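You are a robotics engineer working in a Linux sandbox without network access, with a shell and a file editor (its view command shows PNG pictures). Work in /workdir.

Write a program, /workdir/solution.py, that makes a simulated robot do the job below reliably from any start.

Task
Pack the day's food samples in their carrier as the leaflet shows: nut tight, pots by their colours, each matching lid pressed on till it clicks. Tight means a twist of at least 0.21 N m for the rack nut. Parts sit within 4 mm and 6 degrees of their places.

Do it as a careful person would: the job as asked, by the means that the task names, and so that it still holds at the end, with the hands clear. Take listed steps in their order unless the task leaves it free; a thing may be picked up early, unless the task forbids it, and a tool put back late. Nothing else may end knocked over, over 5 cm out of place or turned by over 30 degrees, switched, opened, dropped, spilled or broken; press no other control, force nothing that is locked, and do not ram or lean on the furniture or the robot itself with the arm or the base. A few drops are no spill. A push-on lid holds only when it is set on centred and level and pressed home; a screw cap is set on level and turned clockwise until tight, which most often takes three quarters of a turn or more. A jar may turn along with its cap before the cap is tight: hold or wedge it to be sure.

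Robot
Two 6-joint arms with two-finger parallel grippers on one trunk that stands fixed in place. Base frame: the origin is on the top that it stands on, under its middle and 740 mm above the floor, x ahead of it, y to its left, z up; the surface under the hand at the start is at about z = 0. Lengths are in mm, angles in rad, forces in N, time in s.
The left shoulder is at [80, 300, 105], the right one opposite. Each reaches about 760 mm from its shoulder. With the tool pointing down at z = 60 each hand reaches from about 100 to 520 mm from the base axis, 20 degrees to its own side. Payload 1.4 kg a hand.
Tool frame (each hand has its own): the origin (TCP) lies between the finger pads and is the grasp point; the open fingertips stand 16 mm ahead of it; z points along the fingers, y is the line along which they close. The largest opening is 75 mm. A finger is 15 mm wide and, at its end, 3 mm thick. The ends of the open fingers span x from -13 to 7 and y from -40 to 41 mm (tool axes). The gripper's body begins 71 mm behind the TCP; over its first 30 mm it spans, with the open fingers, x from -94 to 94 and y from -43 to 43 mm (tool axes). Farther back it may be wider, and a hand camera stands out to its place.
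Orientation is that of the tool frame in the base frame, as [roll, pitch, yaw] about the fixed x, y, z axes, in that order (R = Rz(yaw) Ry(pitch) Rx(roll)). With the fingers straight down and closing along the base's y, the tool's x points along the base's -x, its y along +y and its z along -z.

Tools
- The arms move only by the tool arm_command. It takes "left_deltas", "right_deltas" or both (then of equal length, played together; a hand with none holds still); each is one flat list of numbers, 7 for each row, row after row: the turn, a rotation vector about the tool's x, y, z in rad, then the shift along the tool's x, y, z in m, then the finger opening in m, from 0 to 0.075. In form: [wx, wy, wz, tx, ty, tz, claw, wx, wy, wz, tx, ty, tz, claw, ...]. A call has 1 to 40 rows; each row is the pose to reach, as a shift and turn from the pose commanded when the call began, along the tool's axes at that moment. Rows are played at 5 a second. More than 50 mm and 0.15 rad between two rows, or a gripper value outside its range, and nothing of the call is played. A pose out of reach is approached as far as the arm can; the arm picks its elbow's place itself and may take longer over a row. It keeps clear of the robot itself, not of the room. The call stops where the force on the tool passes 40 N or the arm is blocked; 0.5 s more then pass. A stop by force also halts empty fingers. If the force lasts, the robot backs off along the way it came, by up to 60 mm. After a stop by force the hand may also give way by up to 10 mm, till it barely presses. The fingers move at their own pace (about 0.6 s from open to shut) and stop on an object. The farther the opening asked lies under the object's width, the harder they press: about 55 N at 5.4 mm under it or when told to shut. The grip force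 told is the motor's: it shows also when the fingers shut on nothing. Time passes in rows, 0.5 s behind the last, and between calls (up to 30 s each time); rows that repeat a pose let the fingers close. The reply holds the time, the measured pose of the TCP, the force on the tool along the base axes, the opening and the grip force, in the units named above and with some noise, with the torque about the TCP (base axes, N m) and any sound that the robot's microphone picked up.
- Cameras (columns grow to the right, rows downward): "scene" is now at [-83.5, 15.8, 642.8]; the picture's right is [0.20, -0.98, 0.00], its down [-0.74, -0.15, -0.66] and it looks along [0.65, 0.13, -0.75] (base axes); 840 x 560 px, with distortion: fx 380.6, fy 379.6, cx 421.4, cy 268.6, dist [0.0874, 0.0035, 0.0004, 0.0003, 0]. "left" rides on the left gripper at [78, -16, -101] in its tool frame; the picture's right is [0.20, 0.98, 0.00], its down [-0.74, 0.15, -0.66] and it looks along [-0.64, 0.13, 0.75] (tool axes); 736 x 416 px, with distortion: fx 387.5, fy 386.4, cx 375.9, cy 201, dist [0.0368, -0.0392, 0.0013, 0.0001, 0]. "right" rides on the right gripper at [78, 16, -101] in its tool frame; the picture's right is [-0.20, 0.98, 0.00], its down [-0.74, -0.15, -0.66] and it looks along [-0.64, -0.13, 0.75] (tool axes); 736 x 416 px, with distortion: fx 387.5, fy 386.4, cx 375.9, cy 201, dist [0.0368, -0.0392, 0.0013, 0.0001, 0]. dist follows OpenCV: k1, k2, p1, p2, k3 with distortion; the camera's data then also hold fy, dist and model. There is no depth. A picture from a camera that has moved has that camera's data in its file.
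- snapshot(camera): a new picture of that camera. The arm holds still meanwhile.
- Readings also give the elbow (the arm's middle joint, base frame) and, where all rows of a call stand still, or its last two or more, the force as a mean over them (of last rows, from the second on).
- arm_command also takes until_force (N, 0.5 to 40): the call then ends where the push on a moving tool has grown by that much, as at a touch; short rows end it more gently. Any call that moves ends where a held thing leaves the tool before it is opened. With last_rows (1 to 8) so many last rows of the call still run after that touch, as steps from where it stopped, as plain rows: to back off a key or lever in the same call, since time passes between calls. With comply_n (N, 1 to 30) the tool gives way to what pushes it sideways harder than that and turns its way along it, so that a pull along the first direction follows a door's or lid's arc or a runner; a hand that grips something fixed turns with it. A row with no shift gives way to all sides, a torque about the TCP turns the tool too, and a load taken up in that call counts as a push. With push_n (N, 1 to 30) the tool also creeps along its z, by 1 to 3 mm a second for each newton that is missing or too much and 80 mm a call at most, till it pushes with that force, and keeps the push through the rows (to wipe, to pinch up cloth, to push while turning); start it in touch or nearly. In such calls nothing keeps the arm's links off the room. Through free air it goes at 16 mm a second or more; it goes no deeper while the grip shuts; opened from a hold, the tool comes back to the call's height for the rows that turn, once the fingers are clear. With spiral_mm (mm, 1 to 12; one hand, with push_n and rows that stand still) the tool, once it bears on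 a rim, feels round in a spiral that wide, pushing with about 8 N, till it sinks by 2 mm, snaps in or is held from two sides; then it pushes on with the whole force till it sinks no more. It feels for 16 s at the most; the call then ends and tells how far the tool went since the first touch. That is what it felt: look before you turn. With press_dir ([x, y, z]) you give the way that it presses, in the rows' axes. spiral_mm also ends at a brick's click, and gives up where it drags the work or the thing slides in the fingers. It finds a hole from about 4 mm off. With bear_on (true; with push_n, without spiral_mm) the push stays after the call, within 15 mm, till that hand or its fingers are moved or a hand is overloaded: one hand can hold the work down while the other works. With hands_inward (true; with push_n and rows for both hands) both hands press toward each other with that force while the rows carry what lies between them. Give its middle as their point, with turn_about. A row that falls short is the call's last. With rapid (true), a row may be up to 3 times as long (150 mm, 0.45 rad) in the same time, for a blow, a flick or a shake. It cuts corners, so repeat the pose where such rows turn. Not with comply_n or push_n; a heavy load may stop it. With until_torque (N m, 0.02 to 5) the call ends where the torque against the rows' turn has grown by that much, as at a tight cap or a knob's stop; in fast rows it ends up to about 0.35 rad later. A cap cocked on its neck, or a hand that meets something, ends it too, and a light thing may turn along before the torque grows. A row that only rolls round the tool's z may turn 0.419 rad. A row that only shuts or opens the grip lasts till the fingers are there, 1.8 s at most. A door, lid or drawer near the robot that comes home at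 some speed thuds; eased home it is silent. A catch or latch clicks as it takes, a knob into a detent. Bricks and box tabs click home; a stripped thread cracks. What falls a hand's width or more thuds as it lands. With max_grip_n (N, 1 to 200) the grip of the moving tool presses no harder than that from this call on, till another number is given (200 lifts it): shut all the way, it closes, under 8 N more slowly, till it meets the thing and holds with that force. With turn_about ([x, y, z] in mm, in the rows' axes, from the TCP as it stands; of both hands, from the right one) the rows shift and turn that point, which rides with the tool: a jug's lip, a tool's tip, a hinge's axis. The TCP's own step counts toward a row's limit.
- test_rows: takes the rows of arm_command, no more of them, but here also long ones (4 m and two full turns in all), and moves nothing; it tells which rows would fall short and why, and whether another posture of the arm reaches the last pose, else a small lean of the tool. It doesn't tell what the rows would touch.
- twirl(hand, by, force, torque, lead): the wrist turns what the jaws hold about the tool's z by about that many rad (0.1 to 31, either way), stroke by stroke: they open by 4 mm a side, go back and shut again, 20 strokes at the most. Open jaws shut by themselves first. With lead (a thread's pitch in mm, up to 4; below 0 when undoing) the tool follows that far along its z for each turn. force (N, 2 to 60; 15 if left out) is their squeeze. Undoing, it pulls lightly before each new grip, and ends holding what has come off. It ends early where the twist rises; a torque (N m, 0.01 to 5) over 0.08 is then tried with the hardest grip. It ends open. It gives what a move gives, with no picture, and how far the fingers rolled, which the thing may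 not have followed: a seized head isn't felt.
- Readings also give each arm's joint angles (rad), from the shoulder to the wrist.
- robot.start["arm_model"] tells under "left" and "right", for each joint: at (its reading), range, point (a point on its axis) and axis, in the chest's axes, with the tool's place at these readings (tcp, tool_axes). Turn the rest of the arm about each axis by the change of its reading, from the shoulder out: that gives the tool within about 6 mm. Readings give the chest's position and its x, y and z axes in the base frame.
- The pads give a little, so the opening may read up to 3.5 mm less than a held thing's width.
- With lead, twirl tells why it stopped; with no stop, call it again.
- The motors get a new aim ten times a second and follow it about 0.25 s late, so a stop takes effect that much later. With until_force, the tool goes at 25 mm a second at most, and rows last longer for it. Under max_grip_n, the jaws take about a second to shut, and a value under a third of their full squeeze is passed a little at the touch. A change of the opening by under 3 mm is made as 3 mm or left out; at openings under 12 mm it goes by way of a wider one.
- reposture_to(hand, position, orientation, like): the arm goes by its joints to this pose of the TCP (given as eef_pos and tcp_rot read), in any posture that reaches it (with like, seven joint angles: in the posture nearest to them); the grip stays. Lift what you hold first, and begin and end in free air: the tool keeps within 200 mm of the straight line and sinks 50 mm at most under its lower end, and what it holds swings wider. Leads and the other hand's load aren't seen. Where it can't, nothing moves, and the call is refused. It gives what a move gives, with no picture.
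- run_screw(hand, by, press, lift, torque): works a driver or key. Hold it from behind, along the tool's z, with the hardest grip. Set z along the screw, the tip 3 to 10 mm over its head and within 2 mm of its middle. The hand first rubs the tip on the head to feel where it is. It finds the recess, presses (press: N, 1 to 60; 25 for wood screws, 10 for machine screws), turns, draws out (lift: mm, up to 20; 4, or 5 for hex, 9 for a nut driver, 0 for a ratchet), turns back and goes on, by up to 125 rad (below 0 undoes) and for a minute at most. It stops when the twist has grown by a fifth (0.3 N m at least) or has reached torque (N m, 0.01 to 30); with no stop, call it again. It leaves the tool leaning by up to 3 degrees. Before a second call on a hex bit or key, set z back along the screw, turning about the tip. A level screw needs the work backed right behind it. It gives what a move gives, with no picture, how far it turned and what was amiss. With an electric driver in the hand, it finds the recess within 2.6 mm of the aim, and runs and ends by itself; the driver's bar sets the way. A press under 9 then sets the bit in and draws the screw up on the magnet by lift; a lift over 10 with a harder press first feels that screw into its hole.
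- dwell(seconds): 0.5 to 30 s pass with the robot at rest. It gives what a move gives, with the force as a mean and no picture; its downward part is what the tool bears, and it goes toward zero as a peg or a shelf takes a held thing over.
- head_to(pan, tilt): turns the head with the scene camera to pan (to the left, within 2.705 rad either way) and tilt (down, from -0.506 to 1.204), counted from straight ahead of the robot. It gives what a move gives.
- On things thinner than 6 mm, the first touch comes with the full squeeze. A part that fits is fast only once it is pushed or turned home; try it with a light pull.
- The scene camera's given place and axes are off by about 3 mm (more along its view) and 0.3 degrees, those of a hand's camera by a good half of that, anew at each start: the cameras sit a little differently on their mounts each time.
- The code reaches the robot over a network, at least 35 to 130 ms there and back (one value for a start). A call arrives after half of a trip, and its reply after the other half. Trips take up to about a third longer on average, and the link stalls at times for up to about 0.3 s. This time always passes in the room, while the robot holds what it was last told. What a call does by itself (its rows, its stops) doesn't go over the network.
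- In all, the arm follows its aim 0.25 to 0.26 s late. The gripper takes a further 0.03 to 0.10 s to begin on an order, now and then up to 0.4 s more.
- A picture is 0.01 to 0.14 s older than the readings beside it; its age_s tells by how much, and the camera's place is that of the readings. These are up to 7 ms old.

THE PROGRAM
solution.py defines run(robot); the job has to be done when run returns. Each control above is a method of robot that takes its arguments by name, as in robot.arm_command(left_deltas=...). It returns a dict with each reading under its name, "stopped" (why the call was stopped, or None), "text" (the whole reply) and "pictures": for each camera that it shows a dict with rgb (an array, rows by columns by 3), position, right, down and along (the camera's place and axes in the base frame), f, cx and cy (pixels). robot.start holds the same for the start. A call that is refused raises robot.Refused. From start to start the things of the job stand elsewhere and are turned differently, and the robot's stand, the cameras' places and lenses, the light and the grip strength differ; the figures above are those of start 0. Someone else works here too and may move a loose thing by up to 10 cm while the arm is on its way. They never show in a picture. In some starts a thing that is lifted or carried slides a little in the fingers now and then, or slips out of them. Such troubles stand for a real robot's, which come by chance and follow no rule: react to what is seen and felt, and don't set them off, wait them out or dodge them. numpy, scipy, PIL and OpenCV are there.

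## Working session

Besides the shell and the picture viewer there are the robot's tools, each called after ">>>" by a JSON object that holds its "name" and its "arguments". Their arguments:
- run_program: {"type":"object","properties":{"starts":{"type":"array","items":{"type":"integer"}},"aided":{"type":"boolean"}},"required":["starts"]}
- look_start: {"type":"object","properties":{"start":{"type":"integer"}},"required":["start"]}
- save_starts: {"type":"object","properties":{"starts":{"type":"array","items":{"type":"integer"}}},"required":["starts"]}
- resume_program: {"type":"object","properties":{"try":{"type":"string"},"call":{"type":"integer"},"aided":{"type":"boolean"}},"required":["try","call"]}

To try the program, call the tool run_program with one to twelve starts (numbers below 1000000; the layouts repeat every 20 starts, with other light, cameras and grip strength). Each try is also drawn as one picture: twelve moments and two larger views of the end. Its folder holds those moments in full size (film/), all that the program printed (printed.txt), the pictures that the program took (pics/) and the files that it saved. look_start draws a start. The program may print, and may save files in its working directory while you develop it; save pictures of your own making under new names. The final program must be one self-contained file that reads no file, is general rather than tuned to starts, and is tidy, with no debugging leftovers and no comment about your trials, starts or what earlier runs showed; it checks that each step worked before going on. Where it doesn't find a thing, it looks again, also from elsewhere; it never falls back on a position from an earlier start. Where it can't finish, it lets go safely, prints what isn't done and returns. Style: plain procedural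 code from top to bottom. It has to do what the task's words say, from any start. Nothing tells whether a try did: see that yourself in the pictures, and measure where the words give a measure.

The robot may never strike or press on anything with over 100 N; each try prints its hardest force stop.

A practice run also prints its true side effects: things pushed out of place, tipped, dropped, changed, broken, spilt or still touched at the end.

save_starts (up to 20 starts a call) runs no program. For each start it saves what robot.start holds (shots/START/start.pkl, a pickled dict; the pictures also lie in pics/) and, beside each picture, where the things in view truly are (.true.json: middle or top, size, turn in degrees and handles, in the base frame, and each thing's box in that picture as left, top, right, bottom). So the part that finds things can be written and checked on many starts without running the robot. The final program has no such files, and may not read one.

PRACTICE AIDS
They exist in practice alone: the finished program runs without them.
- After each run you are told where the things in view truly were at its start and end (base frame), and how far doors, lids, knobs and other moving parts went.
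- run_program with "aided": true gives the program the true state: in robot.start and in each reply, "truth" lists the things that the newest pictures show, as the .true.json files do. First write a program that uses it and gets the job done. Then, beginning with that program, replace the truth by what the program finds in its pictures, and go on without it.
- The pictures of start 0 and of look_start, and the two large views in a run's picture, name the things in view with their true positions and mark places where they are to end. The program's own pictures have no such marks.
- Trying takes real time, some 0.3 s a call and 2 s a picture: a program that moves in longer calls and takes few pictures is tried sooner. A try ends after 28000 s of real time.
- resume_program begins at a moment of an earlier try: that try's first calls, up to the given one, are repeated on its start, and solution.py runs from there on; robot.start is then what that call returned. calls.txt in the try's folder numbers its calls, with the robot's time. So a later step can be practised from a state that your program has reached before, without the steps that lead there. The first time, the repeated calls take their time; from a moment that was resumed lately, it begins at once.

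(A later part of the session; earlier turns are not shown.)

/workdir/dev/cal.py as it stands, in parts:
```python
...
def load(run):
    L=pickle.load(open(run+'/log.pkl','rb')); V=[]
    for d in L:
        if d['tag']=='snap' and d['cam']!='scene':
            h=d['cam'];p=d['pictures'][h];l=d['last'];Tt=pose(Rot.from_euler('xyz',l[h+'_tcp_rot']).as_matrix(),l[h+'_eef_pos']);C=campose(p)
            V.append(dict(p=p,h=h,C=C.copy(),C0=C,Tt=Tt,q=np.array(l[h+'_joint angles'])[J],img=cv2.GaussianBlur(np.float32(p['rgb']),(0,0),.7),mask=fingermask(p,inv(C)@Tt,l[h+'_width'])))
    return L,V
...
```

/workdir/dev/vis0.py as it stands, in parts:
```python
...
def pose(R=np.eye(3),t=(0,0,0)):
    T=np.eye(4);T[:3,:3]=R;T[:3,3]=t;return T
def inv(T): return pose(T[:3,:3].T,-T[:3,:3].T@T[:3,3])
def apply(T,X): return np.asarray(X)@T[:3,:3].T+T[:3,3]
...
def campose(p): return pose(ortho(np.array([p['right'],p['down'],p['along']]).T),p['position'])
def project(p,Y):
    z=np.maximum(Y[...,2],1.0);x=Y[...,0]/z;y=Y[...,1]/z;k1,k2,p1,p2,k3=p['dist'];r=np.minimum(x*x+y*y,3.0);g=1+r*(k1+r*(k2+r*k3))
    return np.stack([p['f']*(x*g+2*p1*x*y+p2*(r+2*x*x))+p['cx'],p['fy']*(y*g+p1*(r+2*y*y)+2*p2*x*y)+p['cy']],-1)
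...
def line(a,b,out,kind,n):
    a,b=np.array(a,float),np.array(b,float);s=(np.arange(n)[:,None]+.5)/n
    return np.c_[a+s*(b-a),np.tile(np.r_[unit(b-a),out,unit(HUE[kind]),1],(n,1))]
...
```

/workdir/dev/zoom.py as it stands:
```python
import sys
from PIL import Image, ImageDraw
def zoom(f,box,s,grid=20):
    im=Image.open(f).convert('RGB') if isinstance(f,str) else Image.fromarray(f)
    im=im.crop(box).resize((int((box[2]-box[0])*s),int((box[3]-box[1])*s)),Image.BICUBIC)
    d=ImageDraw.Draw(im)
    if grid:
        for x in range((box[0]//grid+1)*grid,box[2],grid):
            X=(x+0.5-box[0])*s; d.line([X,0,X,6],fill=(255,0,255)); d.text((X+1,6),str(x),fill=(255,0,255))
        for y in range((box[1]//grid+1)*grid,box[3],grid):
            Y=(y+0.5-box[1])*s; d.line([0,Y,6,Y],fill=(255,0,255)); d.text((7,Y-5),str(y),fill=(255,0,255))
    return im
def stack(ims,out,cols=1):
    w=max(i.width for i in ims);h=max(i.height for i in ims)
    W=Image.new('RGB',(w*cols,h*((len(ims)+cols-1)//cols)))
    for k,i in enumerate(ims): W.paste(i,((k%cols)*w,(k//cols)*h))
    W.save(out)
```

```bash
cd /workdir
cat > dev/m3.py <<'EOF'
import sys; sys.path.insert(0,'dev')
from vis0 import *
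import pickle
from zoom import *
np.set_printoptions(linewidth=200,precision=2,suppress=True)
for k in range(20):
    s=pickle.load(open(f'shots/{k}/start.pkl','rb'));o=[]
    for h in('left','right'):
        p=s['pictures'][h];Tt=pose(Rot.from_euler('xyz',s[h+'_tcp_rot']).as_matrix(),s[h+'_eef_pos']);M=inv(Tt)@campose(p)
        g=p['rgb'].astype(float).mean(2);row=g[250];e=np.abs(np.diff(cv2.GaussianBlur(g,(0,0),1)[250]))
        o+=[M[:3,3],M[:3,2]*100,240+e[240:300].argmax(),440+e[440:500].argmax(),p['cx'],p['dist'][0]]
    if k<12: print(k,*o)
# top-down views
ims=[]
for k in (0,2,7,12,13,15):
    s=pickle.load(open(f'shots/{k}/start.pkl','rb'));p=s['pictures']['scene']
    xs,ys=np.meshgrid(np.arange(640,60,-2.),np.arange(520,-520,-2.),indexing='ij');u=project(p,apply(inv(campose(p)),np.stack([xs,ys,0*xs],-1)))
    im=cv2.remap(p['rgb'],*np.float32(u).transpose(2,0,1),cv2.INTER_LINEAR)
    for x in (400,500,600): cv2.line(im,(0,(640-x)//2),(520,(640-x)//2),(255,0,255),1)
    for y in (-200,0,200): cv2.line(im,((520-y)//2,0),((520-y)//2,290),(255,0,255),1)
    ims.append(Image.fromarray(im))
stack(ims,'v/a.png',3)
EOF
python3 dev/m3.py
```

```text
0 [  78.3   -15.66 -101.11] [-64.22  13.45  75.47] 254 466 375.9 0.0368 [  77.41   15.71 -101.52] [-64.26 -13.31  75.45] 286 497 375.9 0.0368
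1 [  77.46  -17.09 -100.61] [-64.4   13.38  75.32] 249 464 375.9 0.0368 [  77.67   16.4  -101.34] [-64.37 -13.28  75.36] 291 464 375.9 0.0368
2 [  76.63  -16.85 -100.97] [-64.21  13.21  75.52] 250 462 375.9 0.0368 [  77.97   16.4  -101.3 ] [-64.25 -13.59  75.41] 285 499 375.9 0.0368
3 [  77.37  -16.99 -100.64] [-64.25  13.04  75.51] 249 461 375.9 0.0368 [  77.9    16.14 -101.34] [-64.27 -13.44  75.42] 293 499 375.9 0.0368
4 [  78.67  -15.91 -100.92] [-64.3   13.41  75.4 ] 249 464 375.9 0.0368 [  77.5    15.85 -101.29] [-64.23 -13.22  75.5 ] 287 497 375.9 0.0368
5 [  78.36  -15.89 -100.52] [-64.28  13.38  75.43] 249 459 375.9 0.0368 [  77.21   16.42 -101.44] [-64.18 -13.3   75.52] 289 499 375.9 0.0368
6 [  77.56  -17.2  -100.96] [-64.2   13.38  75.5 ] 244 459 375.9 0.0368 [  77.47   16.5  -101.05] [-64.31 -13.35  75.41] 291 442 375.9 0.0368
7 [  77.71  -16.95 -101.12] [-64.23  13.05  75.53] 243 456 375.9 0.0368 [  77.35   16.43 -101.23] [-64.19 -13.52  75.48] 289 478 375.9 0.0368
8 [  78.46  -15.19 -100.81] [-64.29  13.15  75.46] 249 460 375.9 0.0368 [  77.82   15.58 -101.12] [-64.25 -13.51  75.43] 289 499 375.9 0.0368
9 [  77.96  -16.69 -100.98] [-64.26  13.28  75.46] 255 462 375.9 0.0368 [  77.27   16.3  -101.18] [-64.3  -13.09  75.46] 291 453 375.9 0.0368
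10 [  78.19  -15.53 -100.85] [-64.25  13.47  75.43] 242 458 375.9 0.0368 [  78.2    16.14 -100.5 ] [-64.3  -13.29  75.43] 292 478 375.9 0.0368
11 [  78.59  -15.93 -100.8 ] [-64.4   13.24  75.34] 250 459 375.9 0.0368 [  77.17   16.   -101.33] [-64.43 -13.24  75.32] 288 441 375.9 0.0368
```

View /workdir/v/a.png

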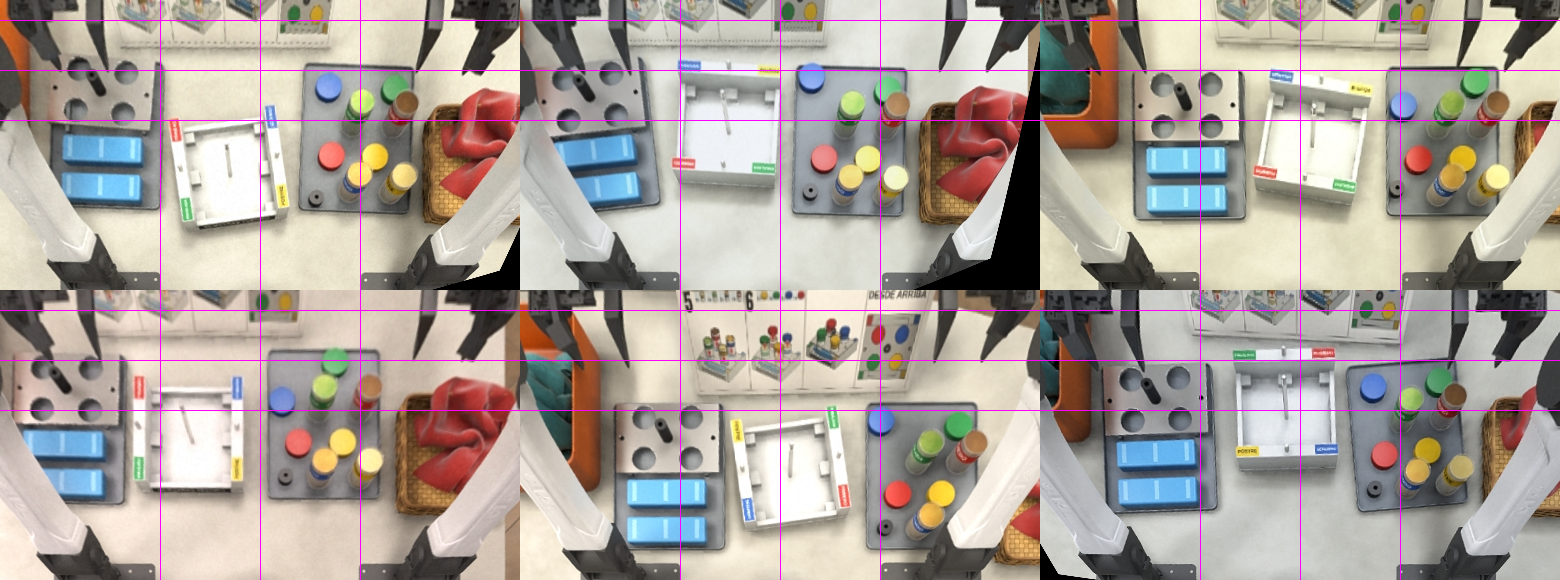

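```bash
cd /workdir && ls -la . dev runs && cat dev/kin.py dev/base.py
```

```text
.:
total 44
drwxr-xr-x  8 agent agent 4096 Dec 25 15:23 .
drwxr-xr-x 22 root  root  4096 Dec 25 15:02 ..
drwxr-xr-x  2 agent agent 4096 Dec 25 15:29 dev
drwxr-xr-x  2 agent agent 4096 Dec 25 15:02 pics
drwxr-xr-x  7 agent agent 4096 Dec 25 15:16 runs
drwxr-xr-x 22 agent agent 4096 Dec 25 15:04 shots
-rw-r--r--  1 agent agent 5566 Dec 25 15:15 solution.py
drwxr-xr-x  3 agent agent 4096 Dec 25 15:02 start0
drwxr-xr-x  2 agent agent 4096 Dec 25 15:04 v

dev:
total 96
drwxr-xr-x 2 agent agent  4096 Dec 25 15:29 .
drwxr-xr-x 8 agent agent  4096 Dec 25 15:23 ..
-rw-r--r-- 1 agent agent  1749 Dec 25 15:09 base.py
-rw-r--r-- 1 agent agent 28769 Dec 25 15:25 cal.pkl
-rw-r--r-- 1 agent agent  2762 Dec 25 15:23 cal.py
-rw-r--r-- 1 agent agent  4165 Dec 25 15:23 cal2.py
-rw-r--r-- 1 agent agent   546 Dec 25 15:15 f1.py
-rw-r--r-- 1 agent agent  2194 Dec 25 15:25 k1.py
-rw-r--r-- 1 agent agent  1623 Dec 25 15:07 kin.py
-rw-r--r-- 1 agent agent  3060 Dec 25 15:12 m1.py
-rw-r--r-- 1 agent agent  1529 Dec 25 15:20 m2.py
-rw-r--r-- 1 agent agent  1194 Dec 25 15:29 m3.py
-rw-r--r-- 1 agent agent   545 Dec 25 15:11 mont.py
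-rw-r--r-- 1 agent agent  7584 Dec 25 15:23 vis0.py
-rw-r--r-- 1 agent agent   859 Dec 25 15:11 zoom.py

runs:
total 28
drwxr-xr-x 7 agent agent 4096 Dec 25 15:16 .
drwxr-xr-x 8 agent agent 4096 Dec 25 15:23 ..
drwxr-xr-x 3 agent agent 4096 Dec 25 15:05 002_start3
drwxr-xr-x 4 agent agent 4096 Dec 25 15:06 003_start0
drwxr-xr-x 4 agent agent 4096 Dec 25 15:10 004_start0
drwxr-xr-x 4 agent agent 4096 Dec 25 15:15 005_start0
drwxr-xr-x 4 agent agent 4096 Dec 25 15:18 006_start0
import numpy as np
from scipy.spatial.transform import Rotation as Rot
J=[0,1,3,4,5,6]
def rotv(v):
    a=np.linalg.norm(v)
    if a<1e-12: return np.eye(3)
    k=np.asarray(v)/a
    K=np.array([[0,-k[2],k[1]],[k[2],0,-k[0]],[-k[1],k[0],0]])
    return np.eye(3)+np.sin(a)*K+(1-np.cos(a))*K@K
def logR(R): return Rot.from_matrix(R).as_rotvec()
def ortho(M):
    u,_,v=np.linalg.svd(M); return u@v
def arm_of(start,h):
    m=start['arm_model'][h]; c=np.array(start['chest position'])
    ax=np.array(m['axis'])[J]; ax/=np.linalg.norm(ax,axis=1)[:,None]
    return dict(at=np.array(m['at'])[J],rng=np.array(m['range'])[J],pt=np.array(m['point'])[J]+c,ax=ax,tcp=np.array(m['tcp'])+c,R=ortho(np.array(m['tool_axes']).T))
def fk(a,q):
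    R=np.eye(3); t=np.zeros(3); P=[];A=[]
    for i in range(6):
        P.append(R@a['pt'][i]+t); A.append(R@a['ax'][i])
        Ri=rotv(a['ax'][i]*(q[i]-a['at'][i]))
        t=R@(a['pt'][i]-Ri@a['pt'][i])+t; R=R@Ri
    p=R@a['tcp']+t; P=np.array(P);A=np.array(A)
    Jm=np.vstack([np.cross(A,p-P).T,A.T])
    return p,R@a['R'],Jm,P,A
def ik(a,p,R,q=None):
    q=a['at'].copy() if q is None else q.copy()
    for it in range(60):
        p1,R1,Jm,_,_=fk(a,q)
        e=np.r_[(p-p1)/200,logR(R@R1.T)]
        if np.linalg.norm(e)<1e-5: return q
        Jm=Jm.copy(); Jm[:3]/=200
        d=np.linalg.solve(Jm.T@Jm+1e-5*np.eye(6),Jm.T@e)
        q+=d*min(1,0.4/np.abs(d).max())
    return None
def margin(a,q):
    if q is None: return -9
    return min((q-a['rng'][:,0]).min(),(a['rng'][:,1]-q).min())
def tool(yaw,tilt=0):
    return rotv([0,0,yaw])@rotv([0,-tilt,0])@np.diag([-1.0,1.0,-1.0])
import cv2, pickle, time
LOG=[]
def rpy(a): return Rot.from_euler('xyz', a).as_matrix()
def rec(r, tag, **kw):
    d=dict(r); d['tag']=tag; d.update(kw)
    LOG.append(d)
    return r
ARM={};CMD={};LAST={}
def note(r):
    if 'left_eef_pos' in r: LAST.update(r)
    return r
def readq(h):
    q=np.array(LAST[h+'_joint angles'])[J]
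    return ik(ARM[h],np.array(LAST[h+'_eef_pos']),rpy(LAST[h+'_tcp_rot']),q)
def play(robot,h,qs,w=75,tag='play',**k):
    p0,R0,*_=fk(ARM[h],CMD[h]); rows=[]
    for q in qs:
        p,R,*_=fk(ARM[h],q)
        rows+=list(logR(R0.T@R))+list(R0.T@(p-p0)/1000)+[w/1000]
    r=note(robot.arm_command(**{h+'_deltas':[float(x) for x in rows]},**k))
    CMD[h]=qs[-1].copy()
    rec(r,tag,hand=h,cmd=CMD[h].copy(),q=readq(h))
    return r
def goq(robot,h,q,w=75,hold=1,**k):
    q0=CMD[h]
    for n in range(1,39):
        qs=[q0+(q-q0)*i/n for i in range(n+1)]
        F=[fk(ARM[h],x)[:2] for x in qs]
        if all(np.linalg.norm(F[i+1][0]-F[i][0])<35 and np.linalg.norm(logR(F[i+1][1]@F[i][1].T))<0.14 for i in range(n)): break
    r=play(robot,h,qs[1:]+[q]*hold,w,**k)
    print(h,'t',r['clock'],'dq mrad',np.round((readq(h)-q)*1000,1),'F',r[h+'_force'],r['stopped'],'REACH' if 'reach' in r['text'] else '')
    return r
def view(robot,h,p,roll=0,tilt=None):
    base=ARM[h]['pt'][0]; az=np.arctan2(p[1]-base[1],p[0]-base[0])
    for t in ([tilt] if tilt is not None else range(0,60,2)):
        q=ik(ARM[h],np.array(p,float),tool(az,np.radians(t))@rotv([0,0,roll]))
        if margin(ARM[h],q)>0.02: break
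    else: print('no ik',p); return
    goq(robot,h,q)
    snap(robot,h)
def snap(robot,c):
    r=robot.snapshot(camera=c); rec(r,'snap',cam=c,last={k:v for k,v in LAST.items() if k not in('pictures','truth')})
```

```bash
cd /workdir && cat dev/vis0.py dev/k1.py; cat dev/zoom.py dev/mont.py
```

```text
import numpy as np, cv2
from kin import *
def pose(R=np.eye(3),t=(0,0,0)):
    T=np.eye(4);T[:3,:3]=R;T[:3,3]=t;return T
def inv(T): return pose(T[:3,:3].T,-T[:3,:3].T@T[:3,3])
def apply(T,X): return np.asarray(X)@T[:3,:3].T+T[:3,3]
def nudge(v): return pose(rotv(v[3:]),v[:3])
def flat(x,y,z,yaw): return pose(rotv([0,0,yaw]),(x,y,z))
def campose(p): return pose(ortho(np.array([p['right'],p['down'],p['along']]).T),p['position'])
def project(p,Y):
    z=np.maximum(Y[...,2],1.0);x=Y[...,0]/z;y=Y[...,1]/z;k1,k2,p1,p2,k3=p['dist'];r=np.minimum(x*x+y*y,3.0);g=1+r*(k1+r*(k2+r*k3))
    return np.stack([p['f']*(x*g+2*p1*x*y+p2*(r+2*x*x))+p['cx'],p['fy']*(y*g+p1*(r+2*y*y)+2*p2*x*y)+p['cy']],-1)
HUE={'red':(1,-.5,-.5),'green':(-.5,1,-.5),'blue':(-.7,-.1,.8),'yellow':(.5,.5,-1),'any':(0,0,0),'light':(.58,.58,.58),'dark':(-.58,-.58,-.58),'ice':(-.8,.1,.7)}
def unit(v):
    v=np.asarray(v,float);return v/np.maximum(np.linalg.norm(v,axis=-1,keepdims=True),1e-9)
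def line(a,b,out,kind,n):
    a,b=np.array(a,float),np.array(b,float);s=(np.arange(n)[:,None]+.5)/n
    return np.c_[a+s*(b-a),np.tile(np.r_[unit(b-a),out,unit(HUE[kind]),1],(n,1))]
def rect(x0,x1,y0,y1,z,kind,nx,ny):
    x0,x1=sorted((x0,x1));y0,y1=sorted((y0,y1))
    return np.vstack([line((x0,y0,z),(x1,y0,z),(0,-1,0),kind,nx),line((x0,y1,z),(x1,y1,z),(0,1,0),kind,nx),line((x0,y0,z),(x0,y1,z),(-1,0,0),kind,ny),line((x1,y0,z),(x1,y1,z),(1,0,0),kind,ny)])
def ring(x,y,z,r,kind,n,eye,side=0,up=0):
    a=np.arange(n)*2*np.pi/n;d=np.c_[np.cos(a),np.sin(a),0*a];X=[x,y,z]+r*d
    out=d if not up else np.tile([0,0,up],(n,1))
    ok=np.ones(n) if not side else side*np.sum(unit((eye-X)*[1,1,0])*d,1)>0.15
    return np.c_[X,np.cross([0,0,1],d),out,np.tile(unit(HUE[kind]),(n,1)),ok]
def limbs(x,y,z0,z1,r,kind,n,eye):
    d=eye[:2]-[x,y];a=np.arctan2(d[1],d[0]);b=np.arccos(min(1,r/np.linalg.norm(d)))
    o=[np.array([np.cos(a+s*b),np.sin(a+s*b),0]) for s in (-1,1)]
    return np.vstack([line([x,y,z0]+r*u,[x,y,z1]+r*u,u,kind,n) for u in o])
G0=dict(carrier=dict(H=50.7,xi=78.5,lx0=80.9,lx1=98.7,ly0=52.6,ly1=94.4,F=8.5,px=90.5,ph=63.5,pr=3.8,sr=3.8,tr=4.,bx=58.8,by=13.6,bh=19.6,cy=67.5,lw=86,lh=24.6,st=3.),
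 rack=dict(hx=50,hy=38,hr=24,t=3,px=90,pr=4.5,tr=10.5,ti=4.6,tz=41),
 pack=dict(sx=62,sw=4,sw2=4,sy=18,r=3),
 pot=dict(fr=20.5,fz=63,b0=37,b1=54,br=22.3,ri=21,r0=21.5),
 lid=dict(r=25.5,r0=25.5,h=12),nut=dict(r=13.4,r0=13.6,ri=4,h=14))
LAB={'red':(-1,1),'blue':(1,1),'green':(-1,-1),'yellow':(1,-1)}
def edges(kind,col,eye,P):
    g=type('o',(),P);E=[]
    if kind=='carrier':
        for c,(a,b) in LAB.items(): E.append(rect(a*g.lx0,a*g.lx1,b*g.ly0,b*g.ly1,g.H,c,5,10))
        for a in (-1,1):
            E+=[line((a*100,-50,g.H),(a*100,50,g.H),(a,0,0),'any',10),line((a*g.xi,-50,g.H),(a*g.xi,50,g.H),(-a,0,0),'any',10),limbs(a*g.px,0,g.H+2,g.ph-2,g.pr,'any',3,eye),ring(a*g.px,0,g.H,g.pr,'any',8,eye,1),ring(a*g.px,0,g.ph,g.pr-1,'any',8,eye,-1)]
            E+=[line((-75,a*95,g.lh),(75,a*95,g.lh),(0,a,0),'any',12),line((-75,a*g.lw,g.lh),(75,a*g.lw,g.lh),(0,-a,0),'any',12)]
            E+=[line((a*g.bx,-11,g.bh),(a*g.bx,11,g.bh),(-a,0,0),'any',4)]
            for b in (-1,1): E+=[line((a*62,b*g.by,g.bh),(a*76,b*g.by,g.bh),(0,b,0),'any',3),line((a*62,b*g.cy,g.bh),(a*76,b*g.cy,g.bh),(0,-b,0),'any',3)]
        E+=[limbs(0,0,20,88,g.sr,'any',10,eye),limbs(0,0,94,102,g.tr,'any',3,eye),ring(0,0,105,g.st,'any',10,eye,-1),ring(0,0,g.F,g.sr,'any',10,eye,1)]
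    if kind=='rack':
        E.append(rect(-100,100,-67.5,67.5,g.t,'any',24,16))
        for a in (-1,1):
            E.append(ring(a*g.px,0,g.t,g.pr,'any',10,eye))
            for b in (-1,1): E.append(ring(a*g.hx,b*g.hy,g.t,g.hr,'any',28,eye))
        E+=[ring(0,0,g.tz,g.tr,'any',20,eye),ring(0,0,g.tz,g.ti,'dark',12,eye),ring(0,0,g.t,g.tr,'dark',20,eye,1),limbs(0,0,6,38,g.tr,'dark',6,eye)]
    if kind=='pack':
        for x,w in ((-g.sx,g.sw),(0,g.sw2),(g.sx,g.sw)): E.append(rect(x-w,x+w,-g.sy,g.sy,22,'light',2,8))
        for a in (-1,1):
            for o,h,l,n in ((np.array([0,a,0]),25,70,20),(np.array([a,0,0]),76,19,6)):
                u=np.cross([0,0,1],o); far=eye@o<h; z=22-g.r if far else g.r; c=o*(h-g.r)+[0,0,z]
                v=eye-c; v=unit(v-u*(v@u)); m=np.cross(u,v); m*=np.sign(m@o)
                E.append(line(c+g.r*m-l*u,c+g.r*m+l*u,m,'ice',n))
    if kind=='pot':
        E+=[ring(0,0,g.fz,g.fr,'yellow',40,eye,-1),ring(0,0,66,g.ri,'any',40,eye,1),ring(0,0,g.b0,g.br,col,40,eye,1,-1),ring(0,0,g.b1,g.br,col,40,eye,1,1),limbs(0,0,g.b0+1,g.b1-3,g.br,col,3,eye),ring(0,0,0,g.r0,'any',30,eye,1,-1),ring(0,0,66,22.5,'any',40,eye,-1)]
    if kind=='lid':
        E+=[ring(0,0,g.h,g.r,col,48,eye,-1),ring(0,0,g.h,g.r,'any',48,eye,1),ring(0,0,0,g.r0,col,48,eye,1,-1),limbs(0,0,2,10,g.r,col,2,eye)]
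    if kind=='nut':
        E+=[ring(0,0,g.h,g.r,'any',36,eye),ring(0,0,g.h,g.ri,'dark',14,eye),ring(0,0,0,g.r0,'dark',36,eye,1,-1)]
    return np.vstack(E)
def solids(kind):
    if kind=='carrier': return [('box',(a*89.2,0,25),(10.3,94.5,25)) for a in (-1,1)]+[('box',(0,a*90.5,12),(79,4,12)) for a in (-1,1)]+[('cyl',(0,0,56),(3,3,48))]
    if kind=='rack': return [('box',(0,0,1.2),(99.5,67,1.2)),('cyl',(0,0,21),(10,10,19.5))]
    if kind=='pack': return [('box',(0,0,11),(73,22,10))]
    if kind=='pot': return [('cyl',(0,0,31),(20,20,31))]
    if kind=='lid': return [('cyl',(0,0,6),(24.5,24.5,5.5))]
    if kind=='nut': return [('cyl',(0,0,7),(12.5,12.5,6.5))]
def hidden(X,eye,sol,grow=0):
    h=np.zeros(len(X),bool)
    for k,c,s in sol:
        s=np.array(s)+grow;o=(X-c)/s;d=(eye-X)/s;d=np.where(np.abs(d)<1e-9,1e-9,d)
        a=(-np.sign(d)-o)/d;b=(np.sign(d)-o)/d
        if k=='box': t0=a.max(1);t1=b.min(1)
        else:
            A=(d[:,:2]**2).sum(1);B=(d[:,:2]*o[:,:2]).sum(1);C=(o[:,:2]**2).sum(1)-1;D=B*B-A*C;r=np.sqrt(np.maximum(D,0))
            t0=np.maximum((-B-r)/A,a[:,2]);t1=np.where(D>0,np.minimum((-B+r)/A,b[:,2]),-1)
        h|=(t1>np.maximum(t0,0))&(t0<1)
    return h
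def fingermask(p,Tct,w):
    m=np.zeros(p['rgb'].shape[:2],np.uint8)
    for s in(-1,1):
        for V in ([(6,0,16),(6,2.5,16),(-5.5,0,16),(-5.5,2.5,16),(6.5,0,-13),(6.5,8,-13),(-22,1,-13),(-22,8,-13)],[(6.5,0,-13),(6.5,8,-13),(-22,1,-13),(-22,8,-13),(6.5,25,-52),(7,3,-64),(7,25,-64),(-50,4,-60),(-50,25,-60),(-70,25,-75),(-70,4,-75)]):
            V=(np.array(V)+[0,w/2,0])*[1,s,1]; cv2.fillConvexPoly(m,cv2.convexHull(np.int32(project(p,apply(Tct,V)))),1)
    m[350:]=1
    return cv2.dilate(m,np.ones((13,13),np.uint8))>0
def search(p,img,T,E,R):
    Y=apply(T,E[:,:3]);u=project(p,Y);t=unit(project(p,apply(T,E[:,:3]+.3*E[:,3:6]))-u);n=np.c_[-t[:,1],t[:,0]]
    n*=np.sign(np.sum(n*(project(p,apply(T,E[:,:3]+.3*E[:,6:9]))-u),1))[:,None]
    s=np.arange(-R-1,R+1.01,.5);pts=u[:,None]+s[:,None]*n[:,None]
    prof=sum(cv2.remap(img,*np.float32(pts+k*t[:,None]).transpose(2,0,1),cv2.INTER_LINEAR,borderMode=cv2.BORDER_REPLICATE) for k in(-1,0,1))/3
    d=prof[:,:-2]-prof[:,2:];W=E[:,9:12]
    r=np.where(W.any(1)[:,None],np.einsum('nsk,nk->ns',d,W),np.linalg.norm(d,axis=2));s=s[1:-1]
    pk=(r[:,1:-1]>=r[:,:-2])&(r[:,1:-1]>r[:,2:]);sc=np.where(pk,np.sqrt(np.maximum(r[:,1:-1],0))*np.exp(-(s[1:-1]/R)**2),0);i=sc.argmax(1)+1;k=np.arange(len(i))
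    a,b,c=r[k,i-1],r[k,i],r[k,i+1];off=s[i]+.25*(a-c)/np.minimum(a-2*b+c,-1e-6)
    return u+off[:,None]*n,n,np.where(sc.max(1)>0,b,0)
def draw(p,items,s=2):
    im=cv2.resize(p['rgb'],None,fx=s,fy=s,interpolation=cv2.INTER_CUBIC)
    for u,c in items:
        for q in u: cv2.circle(im,tuple(int(round(v)) for v in ((q+.5)*s-.5)*16),20,c,-1,cv2.LINE_AA,4)
    return im
import sys; sys.path.insert(0,'dev')
from vis0 import *
import pickle
from scipy.optimize import least_squares
np.set_printoptions(linewidth=200,precision=2,suppress=True)
G,O,V=pickle.load(open('dev/cal.pkl','rb'))
s=pickle.load(open('shots/0/start.pkl','rb'))
# last direction of each joint
dirs=[]
for run,sel in (('runs/004_start0',None),('runs/006_start0',(2,4,6,10,11,12,13,14,15,16,17,18,19,20,21,23,24,25))):
    L=pickle.load(open(run+'/log.pkl','rb'));last={};play={'left':np.zeros(6),'right':np.zeros(6)};D=[]
    for d in L:
        if 'q' in d:
            h=d['hand']
            if h in last: play[h]=np.clip(play[h]+(d['q']-last[h])/.005,-1,1)
            last[h]=d['q']
        if d['tag']=='snap' and d['cam']!='scene': D.append(play[d['cam']].copy())
    dirs+=D[:-1] if sel is None else [D[k] for k in sel]
def grav(a,q):
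    p,R,Jm,P,A=fk(a,q); m=[(1.4,(P[1]+P[2])/2,2),(1.0,(P[2]+P[3])/2,3),(.45,P[4],4),(.4,P[5],5),(.7,P[5]+R[:,2]*50,6)]
    return np.array([sum(w*np.cross(c-P[j],[0,0,-9.8])@A[j]/1000 for w,c,k in m if k>j) for j in range(6)])
for h in('left','right'):
    a=arm_of(s,h);W=[(v,d) for v,d in zip(V,dirs) if v['h']==h and not(h=='right' and np.degrees(logR((v['C']@inv(v['C0']))[:3,:3]))[0]<0)]
    for v,d in W: v['q']=ik(a,v['Tt'][:3,3],v['Tt'][:3,:3],v['q']); v['g']=grav(a,v['q'])
    for use in [(0,0,0),(1,0,0),(1,1,0),(1,1,1)]:
        def res(x):
            o=[]
            for v,d in W:
                p,R,*_=fk(a,v['q']+x[:6]+use[0]*x[6:12]*v['g']+use[1]*x[12:18]*d)
                T=nudge(use[2]*x[24:30])@pose(R,p)@nudge(x[18:24]);Tt=v['C']@inv(v['C0'])@v['Tt'];o.append(np.r_[T[:3,3]-Tt[:3,3],logR(T[:3,:3]@Tt[:3,:3].T)*300])
            return np.r_[np.ravel(o)/.3,x/np.r_[[.05]*6,[.02]*6,[.01]*6,2,2,2,.004,.004,.004,2,2,2,.01,.01,.01]]
        r=least_squares(res,np.zeros(30),x_scale='jac');e=r.fun[:-30].reshape(-1,6)*.3
        print(h,use,'rms mm',np.sqrt((e[:,:3]**2).mean(0)),'deg',np.degrees(np.sqrt((e[:,3:]**2).mean(0))/300))
        print('   off',np.degrees(r.x[:6]),'flex',r.x[6:12]*1000,'back',r.x[12:18]*1000,'\n   mount',r.x[18:21],np.degrees(r.x[21:24]),'base',r.x[24:27],np.degrees(r.x[27:]))
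    print(W[0][0]['g'])
import sys
from PIL import Image, ImageDraw
def zoom(f,box,s,grid=20):
    im=Image.open(f).convert('RGB') if isinstance(f,str) else Image.fromarray(f)
    im=im.crop(box).resize((int((box[2]-box[0])*s),int((box[3]-box[1])*s)),Image.BICUBIC)
    d=ImageDraw.Draw(im)
    if grid:
        for x in range((box[0]//grid+1)*grid,box[2],grid):
            X=(x+0.5-box[0])*s; d.line([X,0,X,6],fill=(255,0,255)); d.text((X+1,6),str(x),fill=(255,0,255))
        for y in range((box[1]//grid+1)*grid,box[3],grid):
            Y=(y+0.5-box[1])*s; d.line([0,Y,6,Y],fill=(255,0,255)); d.text((7,Y-5),str(y),fill=(255,0,255))
    return im
def stack(ims,out,cols=1):
    w=max(i.width for i in ims);h=max(i.height for i in ims)
    W=Image.new('RGB',(w*cols,h*((len(ims)+cols-1)//cols)))
    for k,i in enumerate(ims): W.paste(i,((k%cols)*w,(k//cols)*h))
    W.save(out)
import sys,glob
from PIL import Image, ImageDraw
def mont(files,out,cols=3,scale=0.75):
    ims=[Image.open(f).convert('RGB') for f in files]
    w=int(736*scale);h=int(416*scale)
    W=Image.new('RGB',(w*cols,h*((len(ims)+cols-1)//cols)))
    for k,(im,f) in enumerate(zip(ims,files)):
        im=im.resize((w,h),Image.LANCZOS); ImageDraw.Draw(im).text((3,3),f.split('/')[-1],fill=(255,0,255)); W.paste(im,((k%cols)*w,(k//cols)*h))
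    W.save(out)
if __name__=='__main__':
    mont(sys.argv[4:],sys.argv[1],int(sys.argv[2]),float(sys.argv[3]))
```

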